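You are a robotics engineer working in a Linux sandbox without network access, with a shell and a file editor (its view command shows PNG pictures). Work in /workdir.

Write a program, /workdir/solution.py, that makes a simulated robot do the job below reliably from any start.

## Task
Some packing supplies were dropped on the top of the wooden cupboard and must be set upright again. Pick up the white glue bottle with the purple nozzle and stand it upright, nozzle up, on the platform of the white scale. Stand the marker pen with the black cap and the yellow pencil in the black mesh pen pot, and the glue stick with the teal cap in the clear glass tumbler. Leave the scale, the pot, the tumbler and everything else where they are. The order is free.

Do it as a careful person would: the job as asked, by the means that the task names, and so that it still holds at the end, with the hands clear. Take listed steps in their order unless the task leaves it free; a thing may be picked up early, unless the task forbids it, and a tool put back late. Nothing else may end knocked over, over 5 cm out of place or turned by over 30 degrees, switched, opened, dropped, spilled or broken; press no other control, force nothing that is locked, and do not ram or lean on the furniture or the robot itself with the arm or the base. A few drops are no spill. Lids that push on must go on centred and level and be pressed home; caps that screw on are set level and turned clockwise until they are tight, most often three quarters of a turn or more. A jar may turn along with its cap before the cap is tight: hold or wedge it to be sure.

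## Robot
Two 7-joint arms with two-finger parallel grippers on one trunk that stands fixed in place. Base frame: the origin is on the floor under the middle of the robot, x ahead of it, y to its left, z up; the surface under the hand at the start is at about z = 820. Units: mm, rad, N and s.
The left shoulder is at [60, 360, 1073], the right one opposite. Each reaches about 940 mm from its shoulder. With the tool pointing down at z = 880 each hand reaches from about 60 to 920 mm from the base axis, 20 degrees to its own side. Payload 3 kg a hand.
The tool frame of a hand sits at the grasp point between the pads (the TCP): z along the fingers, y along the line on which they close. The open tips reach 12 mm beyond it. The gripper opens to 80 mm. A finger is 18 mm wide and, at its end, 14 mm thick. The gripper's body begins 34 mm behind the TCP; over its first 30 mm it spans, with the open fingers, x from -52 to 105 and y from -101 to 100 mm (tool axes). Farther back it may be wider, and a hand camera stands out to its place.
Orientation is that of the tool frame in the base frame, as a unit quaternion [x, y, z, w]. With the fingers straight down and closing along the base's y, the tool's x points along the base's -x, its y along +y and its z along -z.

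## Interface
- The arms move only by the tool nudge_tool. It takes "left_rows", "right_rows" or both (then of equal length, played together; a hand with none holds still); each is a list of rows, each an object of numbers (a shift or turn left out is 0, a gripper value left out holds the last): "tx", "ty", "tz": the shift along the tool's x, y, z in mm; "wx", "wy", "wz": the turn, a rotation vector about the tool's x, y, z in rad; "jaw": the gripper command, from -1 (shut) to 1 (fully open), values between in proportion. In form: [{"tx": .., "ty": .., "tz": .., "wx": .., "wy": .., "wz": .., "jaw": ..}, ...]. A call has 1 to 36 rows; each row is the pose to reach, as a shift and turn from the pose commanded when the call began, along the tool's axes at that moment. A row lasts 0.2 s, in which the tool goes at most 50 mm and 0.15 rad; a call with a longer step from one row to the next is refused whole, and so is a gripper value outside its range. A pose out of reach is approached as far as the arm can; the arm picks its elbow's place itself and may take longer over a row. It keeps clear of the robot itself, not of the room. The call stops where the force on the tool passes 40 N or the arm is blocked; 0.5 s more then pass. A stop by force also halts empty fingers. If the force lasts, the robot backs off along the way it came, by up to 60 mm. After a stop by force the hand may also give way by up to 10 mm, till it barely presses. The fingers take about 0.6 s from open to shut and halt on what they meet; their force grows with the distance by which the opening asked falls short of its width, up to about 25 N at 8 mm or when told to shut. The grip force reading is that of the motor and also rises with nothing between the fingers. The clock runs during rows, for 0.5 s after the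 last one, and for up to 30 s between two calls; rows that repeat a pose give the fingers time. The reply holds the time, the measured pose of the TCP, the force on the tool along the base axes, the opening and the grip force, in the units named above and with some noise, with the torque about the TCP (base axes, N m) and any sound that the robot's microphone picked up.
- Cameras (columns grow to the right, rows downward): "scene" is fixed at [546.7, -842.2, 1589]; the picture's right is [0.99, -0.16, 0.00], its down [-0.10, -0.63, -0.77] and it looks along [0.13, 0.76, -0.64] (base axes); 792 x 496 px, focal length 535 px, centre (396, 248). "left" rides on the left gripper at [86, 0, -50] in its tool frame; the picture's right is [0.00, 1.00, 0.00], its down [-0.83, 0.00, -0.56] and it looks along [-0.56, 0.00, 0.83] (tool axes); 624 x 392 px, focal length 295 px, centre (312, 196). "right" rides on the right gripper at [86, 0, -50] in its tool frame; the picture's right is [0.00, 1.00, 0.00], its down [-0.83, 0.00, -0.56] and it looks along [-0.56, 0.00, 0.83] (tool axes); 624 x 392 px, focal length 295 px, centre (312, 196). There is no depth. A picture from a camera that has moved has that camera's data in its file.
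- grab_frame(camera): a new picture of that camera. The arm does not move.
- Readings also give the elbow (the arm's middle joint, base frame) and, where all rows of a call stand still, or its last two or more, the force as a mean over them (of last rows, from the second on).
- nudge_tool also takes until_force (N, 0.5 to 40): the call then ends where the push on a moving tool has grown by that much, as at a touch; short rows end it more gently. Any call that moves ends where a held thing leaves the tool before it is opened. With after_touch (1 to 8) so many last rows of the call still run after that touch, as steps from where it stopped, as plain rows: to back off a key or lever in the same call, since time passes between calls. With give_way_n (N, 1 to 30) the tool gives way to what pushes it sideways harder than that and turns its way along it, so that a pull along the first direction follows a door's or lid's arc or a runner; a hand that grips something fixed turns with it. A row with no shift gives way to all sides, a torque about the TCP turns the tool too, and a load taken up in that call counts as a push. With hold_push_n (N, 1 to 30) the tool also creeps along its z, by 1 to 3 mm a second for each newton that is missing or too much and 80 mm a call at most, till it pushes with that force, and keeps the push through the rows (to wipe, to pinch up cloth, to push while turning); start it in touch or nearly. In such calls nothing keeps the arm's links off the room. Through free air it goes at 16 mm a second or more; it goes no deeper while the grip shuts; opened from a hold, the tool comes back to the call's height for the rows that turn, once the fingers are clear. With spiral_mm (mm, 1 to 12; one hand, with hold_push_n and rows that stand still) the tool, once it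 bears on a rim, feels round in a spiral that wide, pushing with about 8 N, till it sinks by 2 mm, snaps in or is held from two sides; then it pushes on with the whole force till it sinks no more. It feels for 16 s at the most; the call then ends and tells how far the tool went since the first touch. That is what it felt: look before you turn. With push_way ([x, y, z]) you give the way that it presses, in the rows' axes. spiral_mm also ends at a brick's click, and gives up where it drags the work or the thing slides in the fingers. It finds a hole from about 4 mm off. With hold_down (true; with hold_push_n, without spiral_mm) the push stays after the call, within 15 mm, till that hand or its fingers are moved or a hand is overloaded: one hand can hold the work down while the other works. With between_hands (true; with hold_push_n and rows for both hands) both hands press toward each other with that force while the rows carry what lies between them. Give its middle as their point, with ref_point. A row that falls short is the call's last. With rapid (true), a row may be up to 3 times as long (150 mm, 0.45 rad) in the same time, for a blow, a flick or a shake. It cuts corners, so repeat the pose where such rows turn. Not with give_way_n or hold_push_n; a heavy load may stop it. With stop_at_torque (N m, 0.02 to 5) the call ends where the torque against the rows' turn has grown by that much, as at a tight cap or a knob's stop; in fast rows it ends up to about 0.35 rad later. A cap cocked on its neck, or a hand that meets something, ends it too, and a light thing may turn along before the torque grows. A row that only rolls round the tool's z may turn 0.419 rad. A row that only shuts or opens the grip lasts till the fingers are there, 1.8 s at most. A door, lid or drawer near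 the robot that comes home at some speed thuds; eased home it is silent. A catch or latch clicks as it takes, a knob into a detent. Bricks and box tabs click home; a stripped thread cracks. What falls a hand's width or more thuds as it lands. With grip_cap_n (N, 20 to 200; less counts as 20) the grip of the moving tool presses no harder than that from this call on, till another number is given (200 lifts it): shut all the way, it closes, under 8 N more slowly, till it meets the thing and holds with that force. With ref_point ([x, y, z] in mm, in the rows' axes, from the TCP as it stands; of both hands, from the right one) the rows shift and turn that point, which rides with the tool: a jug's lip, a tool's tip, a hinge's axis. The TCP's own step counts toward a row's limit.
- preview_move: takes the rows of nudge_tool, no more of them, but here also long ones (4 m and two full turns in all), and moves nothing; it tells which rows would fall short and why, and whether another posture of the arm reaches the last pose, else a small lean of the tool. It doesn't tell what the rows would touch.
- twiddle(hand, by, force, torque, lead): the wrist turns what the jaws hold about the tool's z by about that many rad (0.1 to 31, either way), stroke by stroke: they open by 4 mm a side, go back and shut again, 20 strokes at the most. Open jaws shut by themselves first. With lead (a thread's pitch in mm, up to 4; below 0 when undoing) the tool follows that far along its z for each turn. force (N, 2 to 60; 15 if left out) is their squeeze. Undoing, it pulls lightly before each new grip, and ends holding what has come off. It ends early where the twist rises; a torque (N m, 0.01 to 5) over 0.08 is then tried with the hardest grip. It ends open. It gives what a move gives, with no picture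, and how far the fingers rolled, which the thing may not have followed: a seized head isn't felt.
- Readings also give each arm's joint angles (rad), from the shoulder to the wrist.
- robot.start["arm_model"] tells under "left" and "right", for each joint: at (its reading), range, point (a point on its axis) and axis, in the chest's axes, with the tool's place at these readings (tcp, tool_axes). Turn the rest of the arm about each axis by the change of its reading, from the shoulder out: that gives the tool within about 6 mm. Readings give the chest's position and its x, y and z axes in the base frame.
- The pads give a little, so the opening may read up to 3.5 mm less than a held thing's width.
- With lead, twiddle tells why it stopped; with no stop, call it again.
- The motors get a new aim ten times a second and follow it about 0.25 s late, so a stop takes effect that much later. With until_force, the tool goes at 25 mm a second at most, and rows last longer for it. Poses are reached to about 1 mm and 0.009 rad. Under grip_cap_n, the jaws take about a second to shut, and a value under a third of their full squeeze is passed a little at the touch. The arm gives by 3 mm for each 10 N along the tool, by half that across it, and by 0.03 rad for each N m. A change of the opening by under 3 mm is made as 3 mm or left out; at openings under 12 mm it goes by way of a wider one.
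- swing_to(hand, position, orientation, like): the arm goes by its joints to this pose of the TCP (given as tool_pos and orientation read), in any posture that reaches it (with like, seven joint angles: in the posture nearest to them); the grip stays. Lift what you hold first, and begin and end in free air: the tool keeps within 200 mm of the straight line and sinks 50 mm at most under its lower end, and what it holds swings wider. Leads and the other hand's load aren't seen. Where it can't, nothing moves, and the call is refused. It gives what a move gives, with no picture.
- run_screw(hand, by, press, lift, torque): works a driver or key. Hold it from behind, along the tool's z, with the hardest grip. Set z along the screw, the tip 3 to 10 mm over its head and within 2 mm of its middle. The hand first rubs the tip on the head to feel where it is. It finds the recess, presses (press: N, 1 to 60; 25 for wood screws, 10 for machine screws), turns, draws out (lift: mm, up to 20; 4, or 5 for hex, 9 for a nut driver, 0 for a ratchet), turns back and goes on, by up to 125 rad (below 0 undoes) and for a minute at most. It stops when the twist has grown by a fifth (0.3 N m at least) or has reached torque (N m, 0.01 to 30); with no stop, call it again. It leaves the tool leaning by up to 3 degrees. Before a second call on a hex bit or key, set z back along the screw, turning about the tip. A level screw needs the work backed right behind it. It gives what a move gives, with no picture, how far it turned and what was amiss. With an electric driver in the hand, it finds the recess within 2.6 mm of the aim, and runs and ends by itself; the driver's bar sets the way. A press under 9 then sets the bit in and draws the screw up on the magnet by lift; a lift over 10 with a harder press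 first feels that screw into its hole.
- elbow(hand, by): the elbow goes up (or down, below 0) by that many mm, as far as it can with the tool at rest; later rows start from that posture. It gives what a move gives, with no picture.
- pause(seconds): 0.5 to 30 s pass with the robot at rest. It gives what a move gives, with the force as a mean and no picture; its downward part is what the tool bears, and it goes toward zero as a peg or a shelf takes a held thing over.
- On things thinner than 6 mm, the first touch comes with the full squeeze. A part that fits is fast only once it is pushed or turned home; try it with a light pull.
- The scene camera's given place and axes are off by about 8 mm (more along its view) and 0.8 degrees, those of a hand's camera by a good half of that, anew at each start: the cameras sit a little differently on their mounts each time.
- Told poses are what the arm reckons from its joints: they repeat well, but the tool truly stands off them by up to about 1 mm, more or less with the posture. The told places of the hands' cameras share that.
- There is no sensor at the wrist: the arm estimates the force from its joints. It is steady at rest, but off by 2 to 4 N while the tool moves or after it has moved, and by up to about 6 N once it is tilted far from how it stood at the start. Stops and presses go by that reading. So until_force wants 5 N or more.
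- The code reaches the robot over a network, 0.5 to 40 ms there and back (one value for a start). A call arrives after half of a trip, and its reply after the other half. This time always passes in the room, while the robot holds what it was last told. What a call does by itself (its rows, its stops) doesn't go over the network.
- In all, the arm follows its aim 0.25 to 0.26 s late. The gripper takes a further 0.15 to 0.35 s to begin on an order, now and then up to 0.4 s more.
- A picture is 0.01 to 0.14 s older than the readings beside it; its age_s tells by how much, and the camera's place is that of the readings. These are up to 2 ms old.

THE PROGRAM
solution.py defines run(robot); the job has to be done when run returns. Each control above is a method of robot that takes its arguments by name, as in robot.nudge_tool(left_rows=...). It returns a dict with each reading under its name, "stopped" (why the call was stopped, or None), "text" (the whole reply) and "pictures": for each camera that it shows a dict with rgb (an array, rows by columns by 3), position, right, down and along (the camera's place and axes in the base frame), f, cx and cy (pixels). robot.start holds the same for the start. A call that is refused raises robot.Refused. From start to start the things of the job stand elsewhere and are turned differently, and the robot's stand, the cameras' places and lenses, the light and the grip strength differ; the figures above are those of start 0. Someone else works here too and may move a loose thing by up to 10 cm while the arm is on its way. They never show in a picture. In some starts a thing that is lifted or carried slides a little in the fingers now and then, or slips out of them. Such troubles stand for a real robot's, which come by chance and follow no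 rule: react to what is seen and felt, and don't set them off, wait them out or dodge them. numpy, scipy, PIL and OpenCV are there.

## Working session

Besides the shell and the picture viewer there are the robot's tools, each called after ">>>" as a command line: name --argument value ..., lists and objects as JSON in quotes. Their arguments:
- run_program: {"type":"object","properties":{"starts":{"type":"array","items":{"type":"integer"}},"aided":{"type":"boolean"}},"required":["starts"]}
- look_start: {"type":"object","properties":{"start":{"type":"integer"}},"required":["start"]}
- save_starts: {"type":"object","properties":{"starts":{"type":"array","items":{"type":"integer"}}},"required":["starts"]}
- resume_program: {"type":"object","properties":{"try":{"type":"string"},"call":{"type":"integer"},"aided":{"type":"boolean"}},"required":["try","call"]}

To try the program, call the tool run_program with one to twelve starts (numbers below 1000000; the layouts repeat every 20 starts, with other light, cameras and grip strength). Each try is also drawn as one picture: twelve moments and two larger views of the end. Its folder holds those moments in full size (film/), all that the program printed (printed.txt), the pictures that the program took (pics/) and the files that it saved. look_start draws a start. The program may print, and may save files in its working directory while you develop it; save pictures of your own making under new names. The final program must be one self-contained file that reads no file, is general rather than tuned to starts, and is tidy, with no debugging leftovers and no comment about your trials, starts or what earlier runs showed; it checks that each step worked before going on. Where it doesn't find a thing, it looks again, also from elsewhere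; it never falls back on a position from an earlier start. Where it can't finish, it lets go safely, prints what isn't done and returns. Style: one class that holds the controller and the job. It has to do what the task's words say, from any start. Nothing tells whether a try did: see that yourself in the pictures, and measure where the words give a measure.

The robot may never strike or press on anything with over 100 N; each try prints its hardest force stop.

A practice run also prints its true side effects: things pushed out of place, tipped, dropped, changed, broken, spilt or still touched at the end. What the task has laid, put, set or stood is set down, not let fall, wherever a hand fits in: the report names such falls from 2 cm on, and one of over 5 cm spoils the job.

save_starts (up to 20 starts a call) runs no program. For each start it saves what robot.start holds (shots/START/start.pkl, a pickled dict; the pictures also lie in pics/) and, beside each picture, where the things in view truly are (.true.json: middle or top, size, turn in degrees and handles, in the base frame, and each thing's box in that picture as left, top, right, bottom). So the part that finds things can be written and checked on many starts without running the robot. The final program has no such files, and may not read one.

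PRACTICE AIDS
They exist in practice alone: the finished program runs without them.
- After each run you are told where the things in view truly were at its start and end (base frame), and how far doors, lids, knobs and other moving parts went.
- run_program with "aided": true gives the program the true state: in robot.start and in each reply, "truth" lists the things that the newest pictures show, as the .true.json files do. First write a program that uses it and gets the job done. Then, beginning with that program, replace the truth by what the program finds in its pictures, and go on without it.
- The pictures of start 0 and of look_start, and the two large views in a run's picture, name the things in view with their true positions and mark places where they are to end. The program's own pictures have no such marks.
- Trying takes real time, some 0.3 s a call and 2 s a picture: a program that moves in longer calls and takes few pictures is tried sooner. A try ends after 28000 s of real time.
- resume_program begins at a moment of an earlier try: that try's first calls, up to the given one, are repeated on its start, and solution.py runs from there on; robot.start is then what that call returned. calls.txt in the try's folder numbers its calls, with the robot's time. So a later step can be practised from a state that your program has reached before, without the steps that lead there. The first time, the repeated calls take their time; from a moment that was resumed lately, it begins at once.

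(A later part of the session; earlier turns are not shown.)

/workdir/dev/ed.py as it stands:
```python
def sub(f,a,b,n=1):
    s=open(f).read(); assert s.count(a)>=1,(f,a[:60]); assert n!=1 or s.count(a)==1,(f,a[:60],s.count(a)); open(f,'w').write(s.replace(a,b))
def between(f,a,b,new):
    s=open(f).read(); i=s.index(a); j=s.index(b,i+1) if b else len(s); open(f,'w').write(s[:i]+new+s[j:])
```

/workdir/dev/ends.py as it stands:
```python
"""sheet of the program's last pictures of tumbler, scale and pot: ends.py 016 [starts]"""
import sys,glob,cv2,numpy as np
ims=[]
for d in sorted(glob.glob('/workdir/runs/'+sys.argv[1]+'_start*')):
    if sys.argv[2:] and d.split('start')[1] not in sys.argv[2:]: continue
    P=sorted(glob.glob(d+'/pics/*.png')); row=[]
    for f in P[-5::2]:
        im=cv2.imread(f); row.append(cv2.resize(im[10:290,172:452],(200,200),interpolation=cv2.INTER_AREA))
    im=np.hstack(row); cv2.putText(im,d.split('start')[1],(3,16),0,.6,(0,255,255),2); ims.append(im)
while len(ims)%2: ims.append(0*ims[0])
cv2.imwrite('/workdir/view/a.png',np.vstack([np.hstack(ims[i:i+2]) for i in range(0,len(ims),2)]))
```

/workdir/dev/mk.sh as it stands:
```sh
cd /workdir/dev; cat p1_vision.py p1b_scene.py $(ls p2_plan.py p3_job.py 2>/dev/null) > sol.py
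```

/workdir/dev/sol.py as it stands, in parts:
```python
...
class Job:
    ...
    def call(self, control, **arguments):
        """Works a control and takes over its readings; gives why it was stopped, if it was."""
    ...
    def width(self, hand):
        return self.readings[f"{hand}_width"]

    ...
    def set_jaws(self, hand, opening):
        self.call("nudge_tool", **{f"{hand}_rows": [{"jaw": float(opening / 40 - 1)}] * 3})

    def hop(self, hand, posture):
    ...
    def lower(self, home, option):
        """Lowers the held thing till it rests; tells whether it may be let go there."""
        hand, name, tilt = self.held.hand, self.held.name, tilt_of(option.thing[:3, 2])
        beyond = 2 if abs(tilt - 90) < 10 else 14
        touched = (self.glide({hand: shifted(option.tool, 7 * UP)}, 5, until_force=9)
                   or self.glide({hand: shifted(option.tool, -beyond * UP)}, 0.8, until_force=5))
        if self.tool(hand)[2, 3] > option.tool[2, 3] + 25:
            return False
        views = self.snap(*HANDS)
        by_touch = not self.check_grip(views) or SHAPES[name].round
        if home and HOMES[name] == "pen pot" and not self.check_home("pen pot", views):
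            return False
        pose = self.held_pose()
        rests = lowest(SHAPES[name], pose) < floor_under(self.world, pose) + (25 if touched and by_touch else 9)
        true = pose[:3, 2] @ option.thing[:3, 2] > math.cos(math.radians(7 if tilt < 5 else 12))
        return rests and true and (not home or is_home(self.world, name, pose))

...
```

```bash
cd /workdir/dev; python rv.py 019_start171 73,74,75,76 2>&1 | tail -3
```

```text
(no output)
```

View /workdir/view/a.png

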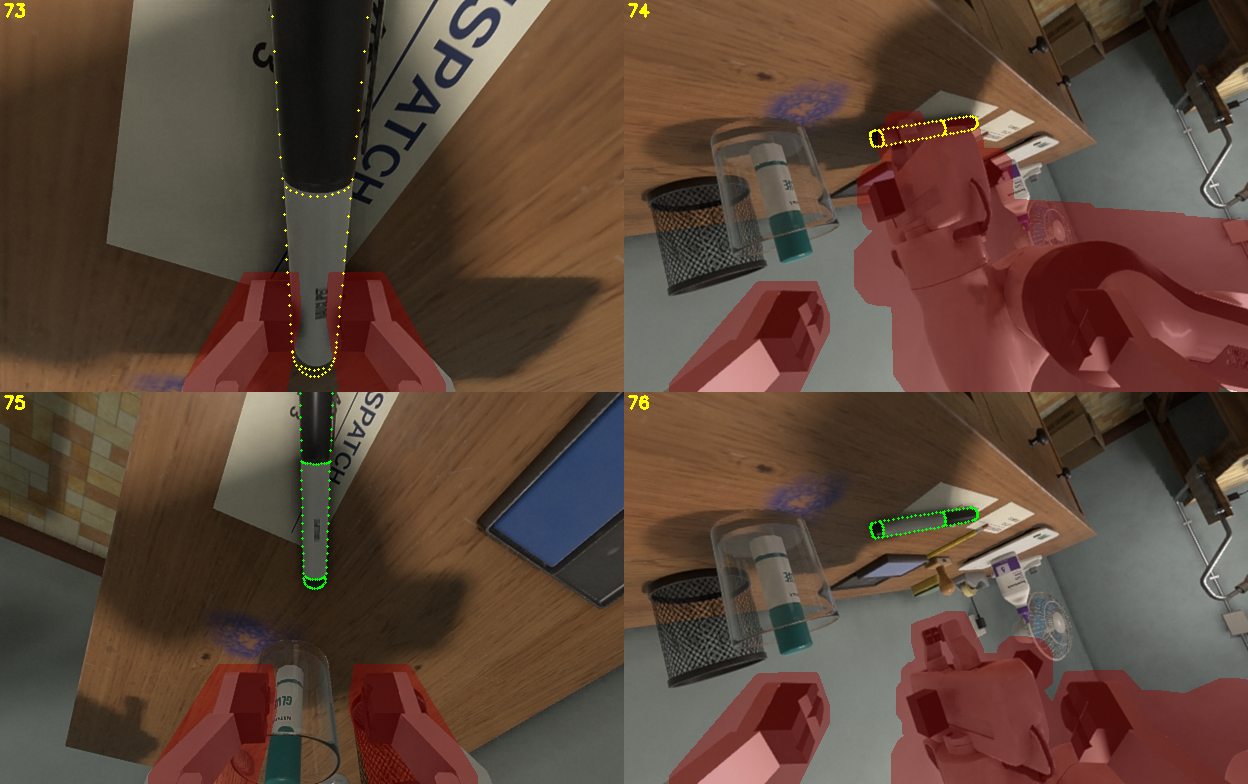

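```bash
cd /workdir/dev; python - <<'E'
from ed import sub
sub('p3_job.py','''        self.call("nudge_tool", **{f"{hand}_rows": [{"jaw": float(opening / 40 - 1)}] * 3})
''','''        """Opens or shuts the fingers; if they are stopped while they open, it tries once more."""
        rows = {f"{hand}_rows": [{"jaw": float(opening / 40 - 1)}] * 3}
        if self.call("nudge_tool", **rows) and self.width(hand) < opening - 3:
            self.call("nudge_tool", **rows)
''')
sub('p3_job.py','beyond = 2 if abs(tilt - 90) < 10 else 14','beyond = 0 if abs(tilt - 90) < 10 else 14')
E
sh mk.sh; awk 'length>120' sol.py | wc -l; timeout 500 python fake.py L1 | tail -5; cp sol.py bak/sol_020.py; cp sol.py ../solution.py; grep -n "open(\|import \|print(" ../solution.py
```

```text
0
L1 ok 39s  stick:l2s |  stick:r3H | bottle:r7H | marker:l3H | pencil:l3H
12:import math
13:from contextlib import suppress
14:from types import SimpleNamespace as Record
16:import cv2
17:import numpy as np
18:from scipy import ndimage
19:from scipy.sparse.csgraph import dijkstra
20:from scipy.spatial.distance import cdist
21:from scipy.spatial.transform import Rotation
1821:                print(f"Trouble with the {name}: {trouble}.")
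1843:            print(f"The cupboard could not be surveyed: {trouble}.")
1851:                print(f"Not done: the {name} is not in its place at the {home}.")
```

>>> run_program --starts '[180,182,183,185,186,189,190,191,194,195,196,198]'

```text
start 180: the program ran to its end; ended at 775 s after 421 calls; force stops 0; side effects: none; picture: runs/020_start180/film.png
truly, at the start (base frame, mm): craft glue bottle middle [706.0, -343.0, 841.0], turned 11.0 degrees; kitchen scale pan top [714.0, 250.0, 838.0], turned -90.0 degrees; glue stick middle [795.0, 545.0, 868.0], turned 78.0 degrees; tumbler middle [779.0, -358.0, 866.0], turned -104.0 degrees; pencil middle [717.0, -10.0, 824.0], turned 0.0 degrees; pen pot middle [852.0, -245.0, 869.0], turned 160.0 degrees; marker pen middle [780.0, 466.0, 829.0], turned 178.0 degrees; dispatch card middle [626.0, -140.0, 821.0], turned -85.0 degrees; kitchen scale tare button middle [610.0, 195.0, 839.0], slid to -0.0 (shut 0.0, open 2.0); kitchen scale middle [696.0, 250.0, 829.0], turned -90.0 degrees; dispatch card middle [616.0, 20.0, 821.0], turned -90.0 degrees; lid middle [876.0, -510.0, 1030.0], turned 0.0 degrees
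truly, at the end (base frame, mm): craft glue bottle middle [711.0, 242.0, 925.0], turned -26.0 degrees; kitchen scale pan top [714.0, 250.0, 838.0], turned -90.0 degrees; glue stick middle [777.0, -359.0, 880.0], turned -144.0 degrees; tumbler middle [779.0, -358.0, 866.0], turned -104.0 degrees; pencil middle [863.0, -260.0, 896.0], turned 158.0 degrees; pen pot middle [852.0, -245.0, 869.0], turned 160.0 degrees; marker pen middle [867.0, -250.0, 890.0], turned -18.0 degrees; ball of twine middle [719.0, -524.0, 855.0], turned 0.0 degrees; desk fan vanes middle [801.0, 720.0, 1085.0], turned to 0.0 degrees (shut 0.0, open 180.0); lid middle [876.0, -510.0, 1030.0], turned 0.0 degrees; kitchen scale tare button middle [610.0, 195.0, 839.0], slid to -0.0 (shut 0.0, open 2.0)
truly, parts that move: kitchen scale tare button slides from 0 (shut) to 2 (open) mm: -0 at the start, -0 to -0 on the way, -0 at the end; desk fan vanes turns from 0 (shut) to 180 (open) degrees: 0 at the start, 0 to 0 on the way, 0 at the end; desk fan speed dial turns from 0 (shut) to 120 (open) degrees: 0 at the start, 0 to 0 on the way, 0 at the end; top packing cupboard drawer slides from 0 (shut) to 348 (open) mm: 0 at the start, 0 to 0 on the way, 0 at the end
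Trouble with the glue bottle: the glue bottle slipped out of the fingers.
Trouble with the marker: the marker slipped out of the fingers.
Trouble with the pencil: the pencil slipped out of the fingers.

start 182: the program ran to its end; ended at 701 s after 385 calls; force stops 0; side effects: none; picture: runs/020_start182/film.png
truly, at the start (base frame, mm): craft glue bottle middle [643.0, -387.0, 841.0], turned -174.0 degrees; kitchen scale pan top [714.0, 250.0, 838.0], turned -90.0 degrees; glue stick middle [729.0, 509.0, 868.0], turned -143.0 degrees; tumbler middle [757.0, -384.0, 866.0], turned 131.0 degrees; pencil middle [717.0, -10.0, 824.0], turned 0.0 degrees; pen pot middle [782.0, -211.0, 869.0], turned -11.0 degrees; marker pen middle [642.0, 478.0, 829.0], turned 49.0 degrees; kitchen scale tare button middle [610.0, 195.0, 839.0], slid to -0.0 (shut 0.0, open 2.0); kitchen scale middle [696.0, 250.0, 829.0], turned -90.0 degrees; dispatch card middle [626.0, -140.0, 821.0], turned -85.0 degrees; dispatch card middle [616.0, 20.0, 821.0], turned -90.0 degrees; rubber stamp middle [776.0, 50.0, 859.0], turned -90.0 degrees; lid middle [876.0, -510.0, 1030.0], turned 0.0 degrees
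truly, at the end (base frame, mm): craft glue bottle middle [711.0, 249.0, 925.0], turned -49.0 degrees; kitchen scale pan top [714.0, 250.0, 838.0], turned -90.0 degrees; glue stick middle [758.0, -383.0, 880.0], turned -16.0 degrees; tumbler middle [757.0, -384.0, 866.0], turned 131.0 degrees; pencil middle [799.0, -206.0, 896.0], turned -132.0 degrees; pen pot middle [782.0, -211.0, 869.0], turned -11.0 degrees; marker pen middle [792.0, -198.0, 890.0], turned 51.0 degrees; ball of twine middle [719.0, -524.0, 855.0], turned 0.0 degrees; desk fan vanes middle [801.0, 720.0, 1085.0], turned to 0.0 degrees (shut 0.0, open 180.0); lid middle [876.0, -510.0, 1030.0], turned 0.0 degrees; kitchen scale tare button middle [610.0, 195.0, 839.0], slid to -0.0 (shut 0.0, open 2.0)
truly, parts that move: kitchen scale tare button slides from 0 (shut) to 2 (open) mm: -0 at the start, -0 to -0 on the way, -0 at the end; desk fan vanes turns from 0 (shut) to 180 (open) degrees: 0 at the start, 0 to 0 on the way, 0 at the end; desk fan speed dial turns from 0 (shut) to 120 (open) degrees: 0 at the start, 0 to 0 on the way, 0 at the end; top packing cupboard drawer slides from 0 (shut) to 348 (open) mm: 0 at the start, 0 to 0 on the way, 0 at the end; right packing cupboard door turns from 0 (shut) to 108 (open) degrees: 0 at the start, 0 to 0 on the way, 0 at the end
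Trouble with the glue stick: the glue stick slipped out of the fingers.
Trouble with the glue bottle: the glue bottle slipped out of the fingers.
Trouble with the glue bottle: the left hand did not get there: stopped in row 9 (left hand): the held thing left the tool; the commanded pose is now the measured one.

start 183: the program ran to its end; ended at 546 s after 306 calls; force stops 0; side effects: none; picture: runs/020_start183/film.png
truly, at the start (base frame, mm): craft glue bottle middle [818.0, -259.0, 841.0], turned 2.0 degrees; kitchen scale pan top [814.0, 350.0, 838.0], turned -90.0 degrees; glue stick middle [902.0, 507.0, 868.0], turned -60.0 degrees; tumbler middle [960.0, -265.0, 866.0], turned -60.0 degrees; pencil middle [817.0, 90.0, 824.0], turned 0.0 degrees; pen pot middle [862.0, -153.0, 869.0], turned 86.0 degrees; marker pen middle [700.0, 511.0, 829.0], turned 27.0 degrees; kitchen scale tare button middle [710.0, 295.0, 839.0], slid to -0.0 (shut 0.0, open 2.0); dispatch card middle [726.0, -40.0, 821.0], turned -85.0 degrees; kitchen scale middle [796.0, 350.0, 829.0], turned -90.0 degrees; dispatch card middle [716.0, 120.0, 821.0], turned -90.0 degrees
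truly, at the end (base frame, mm): craft glue bottle middle [813.0, 349.0, 925.0], turned -146.0 degrees; kitchen scale pan top [814.0, 350.0, 838.0], turned -90.0 degrees; glue stick middle [956.0, -267.0, 880.0], turned -79.0 degrees; tumbler middle [960.0, -265.0, 866.0], turned -60.0 degrees; pencil middle [875.0, -141.0, 895.0], turned -107.0 degrees; pen pot middle [862.0, -153.0, 869.0], turned 87.0 degrees; marker pen middle [861.0, -147.0, 886.0], turned 71.0 degrees; kitchen scale tare button middle [710.0, 295.0, 839.0], slid to -0.0 (shut 0.0, open 2.0)
truly, parts that move: kitchen scale tare button slides from 0 (shut) to 2 (open) mm: -0 at the start, -0 to -0 on the way, -0 at the end; desk fan vanes turns from 0 (shut) to 180 (open) degrees: 0 at the start, 0 to 0 on the way, 0 at the end; desk fan speed dial turns from 0 (shut) to 120 (open) degrees: 0 at the start, 0 to 0 on the way, 0 at the end; top packing cupboard drawer slides from 0 (shut) to 348 (open) mm: 0 at the start, 0 to 0 on the way, 0 at the end; right packing cupboard door turns from 0 (shut) to 108 (open) degrees: 0 at the start, 0 to 0 on the way, 0 at the end

start 185: the program ran to its end; ended at 514 s after 276 calls; force stops 0; side effects: none; picture: runs/020_start185/film.png
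truly, at the start (base frame, mm): craft glue bottle middle [770.0, -398.0, 841.0], turned -4.0 degrees; kitchen scale pan top [764.0, 200.0, 838.0], turned -90.0 degrees; glue stick middle [926.0, 257.0, 868.0], turned -37.0 degrees; tumbler middle [950.0, -390.0, 866.0], turned 65.0 degrees; pencil middle [767.0, -60.0, 824.0], turned 0.0 degrees; pen pot middle [836.0, -346.0, 869.0], turned -118.0 degrees; marker pen middle [641.0, 553.0, 829.0], turned -145.0 degrees; kitchen scale tare button middle [660.0, 145.0, 839.0], slid to -0.0 (shut 0.0, open 2.0); dispatch card middle [676.0, -190.0, 821.0], turned -85.0 degrees
truly, at the end (base frame, mm): craft glue bottle middle [761.0, 202.0, 925.0], turned -82.0 degrees; kitchen scale pan top [764.0, 200.0, 838.0], turned -90.0 degrees; glue stick middle [951.0, -390.0, 880.0], turned -158.0 degrees; tumbler middle [950.0, -390.0, 866.0], turned 65.0 degrees; pencil middle [855.0, -346.0, 896.0], turned -141.0 degrees; pen pot middle [836.0, -346.0, 869.0], turned -118.0 degrees; marker pen middle [848.0, -335.0, 890.0], turned 44.0 degrees; desk fan vanes middle [851.0, 670.0, 1085.0], turned to 0.0 degrees (shut 0.0, open 180.0); ball of twine middle [769.0, -574.0, 855.0], turned 0.0 degrees
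truly, parts that move: kitchen scale tare button slides from 0 (shut) to 2 (open) mm: -0 at the start, -0 to -0 on the way, -0 at the end; desk fan vanes turns from 0 (shut) to 180 (open) degrees: 0 at the start, 0 to 0 on the way, 0 at the end; desk fan speed dial turns from 0 (shut) to 120 (open) degrees: 0 at the start, 0 to 0 on the way, 0 at the end; right packing cupboard door turns from 0 (shut) to 108 (open) degrees: 0 at the start, 0 to 0 on the way, 0 at the end; top packing cupboard drawer slides from 0 (shut) to 348 (open) mm: 0 at the start, 0 to 0 on the way, 0 at the end

start 186: the program ran to its end; ended at 605 s after 345 calls; force stops 0; side effects: none; picture: runs/020_start186/film.png
truly, at the start (base frame, mm): craft glue bottle middle [705.0, -348.0, 841.0], turned 8.0 degrees; kitchen scale pan top [714.0, 250.0, 838.0], turned -90.0 degrees; glue stick middle [617.0, 594.0, 868.0], turned 161.0 degrees; tumbler middle [928.0, -392.0, 866.0], turned 132.0 degrees; pencil middle [717.0, -10.0, 824.0], turned 0.0 degrees; pen pot middle [797.0, -382.0, 869.0], turned -75.0 degrees; marker pen middle [762.0, 425.0, 829.0], turned 109.0 degrees; dispatch card middle [626.0, -140.0, 821.0], turned -85.0 degrees; lid middle [876.0, -510.0, 1030.0], turned 0.0 degrees; ink pad middle [826.0, -70.0, 828.0], turned -90.0 degrees; kitchen scale tare button middle [610.0, 195.0, 839.0], slid to -0.0 (shut 0.0, open 2.0); ball of twine middle [719.0, -524.0, 855.0], turned 0.0 degrees; dispatch card middle [616.0, 20.0, 821.0], turned -90.0 degrees; kitchen scale middle [696.0, 250.0, 829.0], turned -90.0 degrees; water bottle middle [876.0, -510.0, 926.0], turned 0.0 degrees; rubber stamp middle [776.0, 50.0, 859.0], turned -90.0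 degrees
truly, at the end (base frame, mm): craft glue bottle middle [715.0, 246.0, 925.0], turned -7.0 degrees; kitchen scale pan top [714.0, 250.0, 838.0], turned -90.0 degrees; glue stick middle [927.0, -392.0, 880.0], turned -142.0 degrees; tumbler middle [928.0, -392.0, 866.0], turned 132.0 degrees; pencil middle [808.0, -366.0, 896.0], turned -159.0 degrees; pen pot middle [797.0, -381.0, 869.0], turned -75.0 degrees; marker pen middle [814.0, -382.0, 890.0], turned 14.0 degrees; ball of twine middle [719.0, -524.0, 855.0], turned 0.0 degrees; desk fan vanes middle [801.0, 720.0, 1085.0], turned to 0.0 degrees (shut 0.0, open 180.0); lid middle [876.0, -510.0, 1030.0], turned 0.0 degrees; kitchen scale tare button middle [610.0, 195.0, 839.0], slid to -0.0 (shut 0.0, open 2.0)
truly, parts that move: kitchen scale tare button slides from 0 (shut) to 2 (open) mm: -0 at the start, -0 to -0 on the way, -0 at the end; desk fan vanes turns from 0 (shut) to 180 (open) degrees: 0 at the start, 0 to 0 on the way, 0 at the end; desk fan speed dial turns from 0 (shut) to 120 (open) degrees: 0 at the start, 0 to 0 on the way, 0 at the end; top packing cupboard drawer slides from 0 (shut) to 348 (open) mm: 0 at the start, 0 to 0 on the way, 0 at the end; left packing cupboard door turns from 0 (shut) to 108 (open) degrees: 0 at the start, 0 to 0 on the way, 0 at the end
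Trouble with the glue stick: the glue stick slipped out of the fingers.
Trouble with the glue stick: the glue stick slipped out of the fingers.

start 189: the program ran to its end; ended at 486 s after 269 calls; force stops 0; side effects: none; picture: runs/020_start189/film.png
truly, at the start (base frame, mm): craft glue bottle middle [768.0, -307.0, 841.0], turned 3.0 degrees; kitchen scale pan top [764.0, 300.0, 838.0], turned -90.0 degrees; glue stick middle [897.0, 593.0, 868.0], turned 71.0 degrees; tumbler middle [961.0, -271.0, 866.0], turned 74.0 degrees; pencil middle [767.0, 40.0, 824.0], turned 0.0 degrees; pen pot middle [765.0, -164.0, 869.0], turned 89.0 degrees; marker pen middle [805.0, 470.0, 829.0], turned -176.0 degrees; dispatch card middle [676.0, -90.0, 821.0], turned -85.0 degrees; dispatch card middle [666.0, 70.0, 821.0], turned -90.0 degrees; kitchen scale tare button middle [660.0, 245.0, 839.0], slid to -0.0 (shut 0.0, open 2.0)
truly, at the end (base frame, mm): craft glue bottle middle [762.0, 301.0, 925.0], turned -18.0 degrees; kitchen scale pan top [764.0, 300.0, 838.0], turned -90.0 degrees; glue stick middle [963.0, -273.0, 880.0], turned -16.0 degrees; tumbler middle [961.0, -271.0, 866.0], turned 74.0 degrees; pencil middle [763.0, -181.0, 895.0], turned 96.0 degrees; pen pot middle [765.0, -165.0, 869.0], turned 89.0 degrees; marker pen middle [773.0, -179.0, 890.0], turned -67.0 degrees; ball of twine middle [769.0, -474.0, 855.0], turned 0.0 degrees; kitchen scale tare button middle [660.0, 245.0, 839.0], slid to -0.0 (shut 0.0, open 2.0)
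truly, parts that move: kitchen scale tare button slides from 0 (shut) to 2 (open) mm: -0 at the start, -0 to -0 on the way, -0 at the end; desk fan vanes turns from 0 (shut) to 180 (open) degrees: 0 at the start, 0 to 0 on the way, 0 at the end; desk fan speed dial turns from 0 (shut) to 120 (open) degrees: 0 at the start, 0 to 0 on the way, 0 at the end; top packing cupboard drawer slides from 0 (shut) to 348 (open) mm: 0 at the start, 0 to 0 on the way, 0 at the end

start 190: the program ran to its end; ended at 620 s after 328 calls; force stops 0; side effects: none; picture: runs/020_start190/film.png
truly, at the start (base frame, mm): craft glue bottle middle [722.0, -379.0, 905.0], turned 2.0 degrees; kitchen scale pan top [714.0, 300.0, 838.0], turned -90.0 degrees; glue stick middle [630.0, 692.0, 868.0], turned -41.0 degrees; tumbler middle [718.0, -315.0, 866.0], turned -22.0 degrees; pencil middle [717.0, 40.0, 824.0], turned 0.0 degrees; pen pot middle [752.0, -173.0, 869.0], turned -166.0 degrees; marker pen middle [632.0, 554.0, 829.0], turned 22.0 degrees; kitchen scale tare button middle [610.0, 245.0, 839.0], slid to -0.0 (shut 0.0, open 2.0); dispatch card middle [626.0, -90.0, 821.0], turned -85.0 degrees; lid middle [876.0, -460.0, 1030.0], turned 0.0 degrees; kitchen scale middle [696.0, 300.0, 829.0], turned -90.0 degrees; ink pad middle [826.0, -20.0, 828.0], turned -90.0 degrees; dispatch card middle [616.0, 70.0, 821.0], turned -90.0 degrees; ball of twine middle [719.0, -474.0, 855.0], turned 0.0 degrees
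truly, at the end (base frame, mm): craft glue bottle middle [713.0, 300.0, 925.0], turned 125.0 degrees; kitchen scale pan top [714.0, 300.0, 838.0], turned -90.0 degrees; glue stick middle [717.0, -313.0, 880.0], turned -60.0 degrees; tumbler middle [718.0, -314.0, 866.0], turned -22.0 degrees; pencil middle [764.0, -186.0, 896.0], turned 105.0 degrees; pen pot middle [752.0, -173.0, 869.0], turned -166.0 degrees; marker pen middle [753.0, -189.0, 890.0], turned -81.0 degrees; ball of twine middle [719.0, -474.0, 855.0], turned 0.0 degrees; lid middle [876.0, -460.0, 1030.0], turned 0.0 degrees; kitchen scale tare button middle [610.0, 245.0, 839.0], slid to -0.0 (shut 0.0, open 2.0); kitchen scale middle [696.0, 300.0, 829.0], turned -90.0 degrees; desk fan vanes middle [801.0, 770.0, 1085.0], turned to 0.0 degrees (shut 0.0, open 180.0)
truly, parts that move: kitchen scale tare button slides from 0 (shut) to 2 (open) mm: -0 at the start, -0 to -0 on the way, -0 at the end; desk fan vanes turns from 0 (shut) to 180 (open) degrees: 0 at the start, 0 to 0 on the way, 0 at the end; desk fan speed dial turns from 0 (shut) to 120 (open) degrees: 0 at the start, 0 to 0 on the way, 0 at the end; top packing cupboard drawer slides from 0 (shut) to 348 (open) mm: 0 at the start, 0 to 0 on the way, 0 at the end
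Trouble with the glue bottle: the glue bottle slipped out of the fingers.
Trouble with the marker: the marker slipped out of the fingers.
Trouble with the marker: the marker slipped out of the fingers.

start 191: the program ran to its end; ended at 476 s after 261 calls; force stops 0; side effects: none; picture: runs/020_start191/film.png
truly, at the start (base frame, mm): craft glue bottle middle [720.0, -292.0, 895.0], turned 5.0 degrees; kitchen scale pan top [714.0, 350.0, 838.0], turned -90.0 degrees; glue stick middle [793.0, 493.0, 868.0], turned -103.0 degrees; tumbler middle [714.0, -218.0, 866.0], turned 130.0 degrees; pencil middle [717.0, 90.0, 824.0], turned 0.0 degrees; pen pot middle [838.0, -226.0, 869.0], turned -107.0 degrees; marker pen middle [549.0, 442.0, 829.0], turned -90.0 degrees; kitchen scale tare button middle [610.0, 295.0, 839.0], slid to -0.0 (shut 0.0, open 2.0); lid middle [876.0, -410.0, 1030.0], turned 0.0 degrees; dispatch card middle [616.0, 120.0, 821.0], turned -90.0 degrees; kitchen scale middle [696.0, 350.0, 829.0], turned -90.0 degrees; dispatch card middle [626.0, -40.0, 821.0], turned -85.0 degrees; ball of twine middle [719.0, -424.0, 855.0], turned 0.0 degrees
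truly, at the end (base frame, mm): craft glue bottle middle [715.0, 350.0, 925.0], turned -20.0 degrees; glue stick middle [712.0, -219.0, 880.0], turned -133.0 degrees; tumbler middle [714.0, -218.0, 866.0], turned 130.0 degrees; pencil middle [840.0, -209.0, 895.0], turned -125.0 degrees; pen pot middle [838.0, -226.0, 869.0], turned -107.0 degrees; marker pen middle [853.0, -216.0, 890.0], turned 35.0 degrees; kitchen scale tare button middle [610.0, 295.0, 839.0], slid to -0.0 (shut 0.0, open 2.0); ball of twine middle [719.0, -424.0, 855.0], turned 0.0 degrees; kitchen scale middle [696.0, 350.0, 829.0], turned -90.0 degrees; lid middle [876.0, -410.0, 1030.0], turned 0.0 degrees
truly, parts that move: kitchen scale tare button slides from 0 (shut) to 2 (open) mm: -0 at the start, -0 to -0 on the way, -0 at the end; desk fan speed dial turns from 0 (shut) to 120 (open) degrees: 0 at the start, 0 to 0 on the way, 0 at the end; desk fan vanes turns from 0 (shut) to 180 (open) degrees: 0 at the start, 0 to 0 on the way, 0 at the end; top packing cupboard drawer slides from 0 (shut) to 348 (open) mm: 0 at the start, 0 to 0 on the way, 0 at the end

start 194: the program ran to its end; ended at 530 s after 293 calls; force stops 0; side effects: none; picture: runs/020_start194/film.png
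truly, at the start (base frame, mm): craft glue bottle middle [718.0, -359.0, 841.0], turned 2.0 degrees; kitchen scale pan top [714.0, 250.0, 838.0], turned -90.0 degrees; glue stick middle [966.0, 374.0, 868.0], turned 57.0 degrees; tumbler middle [789.0, -321.0, 866.0], turned -15.0 degrees; pencil middle [717.0, -10.0, 824.0], turned 0.0 degrees; pen pot middle [820.0, -192.0, 869.0], turned 64.0 degrees; marker pen middle [620.0, 507.0, 829.0], turned 142.0 degrees; kitchen scale tare button middle [610.0, 195.0, 839.0], slid to -0.0 (shut 0.0, open 2.0); dispatch card middle [626.0, -140.0, 821.0], turned -85.0 degrees; kitchen scale middle [696.0, 250.0, 829.0], turned -90.0 degrees; dispatch card middle [616.0, 20.0, 821.0], turned -90.0 degrees; rubber stamp middle [776.0, 50.0, 859.0], turned -90.0 degrees; lid middle [876.0, -510.0, 1030.0], turned 0.0 degrees; ink pad middle [826.0, -70.0, 828.0], turned -90.0 degrees; ball of twine middle [719.0, -524.0, 855.0], turned 0.0 degrees
truly, at the end (base frame, mm): craft glue bottle middle [713.0, 254.0, 925.0], turned -76.0 degrees; kitchen scale pan top [714.0, 250.0, 838.0], turned -90.0 degrees; glue stick middle [789.0, -320.0, 880.0], turned -34.0 degrees; tumbler middle [789.0, -321.0, 866.0], turned -15.0 degrees; pencil middle [834.0, -203.0, 895.0], turned 167.0 degrees; pen pot middle [821.0, -192.0, 869.0], turned 64.0 degrees; marker pen middle [835.0, -188.0, 889.0], turned -14.0 degrees; ball of twine middle [719.0, -524.0, 855.0], turned 0.0 degrees; desk fan vanes middle [801.0, 720.0, 1085.0], turned to 0.0 degrees (shut 0.0, open 180.0); lid middle [876.0, -510.0, 1030.0], turned 0.0 degrees; kitchen scale tare button middle [610.0, 195.0, 839.0], slid to -0.0 (shut 0.0, open 2.0)
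truly, parts that move: kitchen scale tare button slides from 0 (shut) to 2 (open) mm: -0 at the start, -0 to -0 on the way, -0 at the end; desk fan vanes turns from 0 (shut) to 180 (open) degrees: 0 at the start, 0 to 0 on the way, 0 at the end; desk fan speed dial turns from 0 (shut) to 120 (open) degrees: 0 at the start, 0 to 0 on the way, 0 at the end; left packing cupboard door turns from 0 (shut) to 108 (open) degrees: 0 at the start, 0 to 0 on the way, 0 at the end
Trouble with the pencil: the pencil slipped out of the fingers.

start 195: the program ran to its end; ended at 533 s after 291 calls; force stops 0; side effects: none; picture: runs/020_start195/film.png
truly, at the start (base frame, mm): craft glue bottle middle [718.0, -459.0, 841.0], turned 2.0 degrees; kitchen scale pan top [714.0, 150.0, 838.0], turned -90.0 degrees; glue stick middle [844.0, 225.0, 868.0], turned -97.0 degrees; tumbler middle [777.0, -417.0, 866.0], turned -79.0 degrees; pencil middle [717.0, -110.0, 824.0], turned 0.0 degrees; pen pot middle [939.0, -397.0, 869.0], turned -173.0 degrees; marker pen middle [608.0, 566.0, 829.0], turned -158.0 degrees; kitchen scale tare button middle [610.0, 95.0, 839.0], slid to -0.0 (shut 0.0, open 2.0); dispatch card middle [626.0, -240.0, 821.0], turned -85.0 degrees; kitchen scale middle [696.0, 150.0, 829.0], turned -90.0 degrees; dispatch card middle [616.0, -80.0, 821.0], turned -90.0 degrees; rubber stamp middle [776.0, -50.0, 859.0], turned -90.0 degrees; ink pad middle [826.0, -170.0, 828.0], turned -90.0 degrees
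truly, at the end (base frame, mm): craft glue bottle middle [714.0, 152.0, 925.0], turned -87.0 degrees; kitchen scale pan top [714.0, 150.0, 838.0], turned -90.0 degrees; glue stick middle [777.0, -418.0, 880.0], turned 140.0 degrees; tumbler middle [777.0, -417.0, 866.0], turned -79.0 degrees; pencil middle [947.0, -412.0, 895.0], turned 139.0 degrees; pen pot middle [939.0, -397.0, 869.0], turned -173.0 degrees; marker pen middle [954.0, -403.0, 890.0], turned -31.0 degrees; desk fan vanes middle [801.0, 620.0, 1085.0], turned to 0.0 degrees (shut 0.0, open 180.0); ball of twine middle [719.0, -624.0, 855.0], turned 0.0 degrees; lid middle [876.0, -610.0, 1030.0], turned 0.0 degrees; dispatch card middle [626.0, -240.0, 821.0], turned -85.0 degrees; desk fan speed dial middle [773.0, 613.0, 867.0], turned to 0.0 degrees (shut 0.0, open 120.0)
truly, parts that move: kitchen scale tare button slides from 0 (shut) to 2 (open) mm: -0 at the start, -0 to -0 on the way, -0 at the end; desk fan vanes turns from 0 (shut) to 180 (open) degrees: 0 at the start, 0 to 0 on the way, 0 at the end; desk fan speed dial turns from 0 (shut) to 120 (open) degrees: 0 at the start, 0 to 0 on the way, 0 at the end; top packing cupboard drawer slides from 0 (shut) to 348 (open) mm: 0 at the start, 0 to 0 on the way, 0 at the end; left packing cupboard door turns from 0 (shut) to 108 (open) degrees: 0 at the start, 0 to 0 on the way, 0 at the end

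start 196: the program ran to its end; ended at 787 s after 456 calls; force stops 0; side effects: none; picture: runs/020_start196/film.png
truly, at the start (base frame, mm): craft glue bottle middle [718.0, -559.0, 841.0], turned 2.0 degrees; kitchen scale pan top [714.0, 50.0, 838.0], turned -90.0 degrees; glue stick middle [965.0, 288.0, 868.0], turned -107.0 degrees; tumbler middle [627.0, -542.0, 866.0], turned 91.0 degrees; pencil middle [717.0, -210.0, 824.0], turned 0.0 degrees; pen pot middle [780.0, -475.0, 869.0], turned 73.0 degrees; marker pen middle [642.0, 348.0, 829.0], turned 65.0 degrees; kitchen scale tare button middle [610.0, -5.0, 839.0], slid to -0.0 (shut 0.0, open 2.0); kitchen scale middle [696.0, 50.0, 829.0], turned -90.0 degrees; dispatch card middle [626.0, -340.0, 821.0], turned -85.0 degrees; dispatch card middle [616.0, -180.0, 821.0], turned -90.0 degrees; rubber stamp middle [776.0, -150.0, 859.0], turned -90.0 degrees
truly, at the end (base frame, mm): craft glue bottle middle [713.0, 51.0, 925.0], turned -114.0 degrees; kitchen scale pan top [714.0, 50.0, 838.0], turned -90.0 degrees; glue stick middle [628.0, -543.0, 880.0], turned -179.0 degrees; tumbler middle [627.0, -542.0, 866.0], turned 91.0 degrees; pencil middle [793.0, -465.0, 895.0], turned -118.0 degrees; pen pot middle [780.0, -475.0, 869.0], turned 74.0 degrees; marker pen middle [785.0, -459.0, 890.0], turned 69.0 degrees; desk fan vanes middle [801.0, 520.0, 1085.0], turned to 0.0 degrees (shut 0.0, open 180.0); dispatch card middle [626.0, -340.0, 821.0], turned -85.0 degrees; desk fan speed dial middle [773.0, 513.0, 867.0], turned to 0.0 degrees (shut 0.0, open 120.0); desk fan middle [841.0, 531.0, 1019.0], turned -75.0 degrees
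truly, parts that move: kitchen scale tare button slides from 0 (shut) to 2 (open) mm: -0 at the start, -0 to -0 on the way, -0 at the end; desk fan vanes turns from 0 (shut) to 180 (open) degrees: 0 at the start, 0 to 0 on the way, 0 at the end; desk fan speed dial turns from 0 (shut) to 120 (open) degrees: 0 at the start, 0 to 0 on the way, 0 at the end; right packing cupboard door turns from 0 (shut) to 108 (open) degrees: 0 at the start, 0 to 0 on the way, 0 at the end; top packing cupboard drawer slides from 0 (shut) to 348 (open) mm: 0 at the start, 0 to 0 on the way, 0 at the end
Trouble with the glue bottle: the glue bottle slipped out of the fingers.
Trouble with the marker: the marker slipped out of the fingers.
Trouble with the marker: the marker slipped out of the fingers.
Trouble with the marker: the marker slipped out of the fingers.

start 198: the program ran to its end; ended at 471 s after 260 calls; force stops 0; side effects: none; picture: runs/020_start198/film.png
truly, at the start (base frame, mm): craft glue bottle middle [718.0, -359.0, 841.0], turned 2.0 degrees; kitchen scale pan top [714.0, 250.0, 838.0], turned -90.0 degrees; glue stick middle [635.0, 545.0, 868.0], turned 39.0 degrees; tumbler middle [922.0, -388.0, 866.0], turned 125.0 degrees; pencil middle [717.0, -10.0, 824.0], turned 0.0 degrees; pen pot middle [883.0, -213.0, 869.0], turned -88.0 degrees; marker pen middle [655.0, 419.0, 829.0], turned -150.0 degrees; dispatch card middle [626.0, -140.0, 821.0], turned -85.0 degrees; kitchen scale tare button middle [610.0, 195.0, 839.0], slid to -0.0 (shut 0.0, open 2.0); kitchen scale middle [696.0, 250.0, 829.0], turned -90.0 degrees; dispatch card middle [616.0, 20.0, 821.0], turned -90.0 degrees; rubber stamp middle [776.0, 50.0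, 859.0], turned -90.0 degrees
truly, at the end (base frame, mm): craft glue bottle middle [713.0, 252.0, 925.0], turned -21.0 degrees; kitchen scale pan top [714.0, 250.0, 838.0], turned -90.0 degrees; glue stick middle [920.0, -388.0, 880.0], turned -115.0 degrees; tumbler middle [922.0, -388.0, 866.0], turned 126.0 degrees; pencil middle [900.0, -210.0, 896.0], turned -147.0 degrees; pen pot middle [883.0, -213.0, 869.0], turned -88.0 degrees; marker pen middle [893.0, -201.0, 890.0], turned 51.0 degrees; ball of twine middle [719.0, -524.0, 855.0], turned 0.0 degrees; desk fan vanes middle [801.0, 720.0, 1085.0], turned to 0.0 degrees (shut 0.0, open 180.0); lid middle [876.0, -510.0, 1030.0], turned 0.0 degrees
truly, parts that move: kitchen scale tare button slides from 0 (shut) to 2 (open) mm: -0 at the start, -0 to -0 on the way, -0 at the end; desk fan vanes turns from 0 (shut) to 180 (open) degrees: 0 at the start, 0 to 0 on the way, 0 at the end; desk fan speed dial turns from 0 (shut) to 120 (open) degrees: 0 at the start, 0 to 0 on the way, 0 at the end; top packing cupboard drawer slides from 0 (shut) to 348 (open) mm: 0 at the start, 0 to 0 on the way, 0 at the end
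```

```bash
cd /workdir/dev; cmp ../solution.py bak/sol_020.py; python ends.py 020; cat ../runs/020_start182/printed.txt; grep -v "pause\|grab_frame" ../runs/020_start182/calls.txt | sed -n 40,120p | awk '{printf "%s:%s:%s ",$1,$2,substr($4,1,2)}'
```

```text
Trouble with the glue stick: the glue stick slipped out of the fingers.
Trouble with the glue bottle: the glue bottle slipped out of the fingers.
Trouble with the glue bottle: the left hand did not get there: stopped in row 9 (left hand): the held thing left the tool; the commanded pose is now the measured one.
85:159.6:nu 86:162.2:sw 87:164.9:sw 90:168.7:sw 93:172.1:sw 96:175.3:sw 99:181.9:nu 100:183.7:sw 101:186.8:sw 104:190.4:nu 105:194.0:nu 108:196.5:nu 109:198.2:nu 110:199.7:nu 111:206.0:nu 112:207.7:sw 113:209.1:sw 114:211.9:sw 118:214.7:nu 119:220.0:nu 120:223.9:nu 124:227.5:nu 125:229.8:nu 129:235.7:sw 132:238.7:sw 135:249.9:sw 138:252.2:sw 141:254.5:sw 144:257.4:sw 147:260.6:sw 148:262.9:sw 151:274.8:nu 152:277.5:sw 155:280.6:nu 156:284.1:nu 159:287.1:nu 160:288.6:nu 161:290.6:nu 162:292.2:nu 163:294.2:nu 164:295.9:nu 165:298.1:sw 168:304.1:sw 171:307.9:sw 174:311.6:sw 177:320.5:nu 178:323.9:sw 181:327.6:nu 182:331.0:nu 185:334.1:nu 186:335.6:nu 187:337.3:nu 188:343.4:nu 189:345.8:sw 190:348.4:sw 191:349.8:sw 192:352.6:sw 196:356.9:sw 197:358.9:sw 198:361.1:sw 202:363.1:nu 203:366.2:nu 204:369.2:nu 208:371.8:nu 209:374.3:nu 213:378.8:sw 216:381.6:sw 219:392.0:nu 220:393.5:sw 221:396.0:sw 222:397.4:sw 225:400.5:nu 226:403.9:nu 229:407.3:nu 230:409.0:nu 231:410.5:nu 232:413.1:nu 233:414.6:nu 234:415.8:sw 237:419.1:sw 240:430.6:nu 
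```

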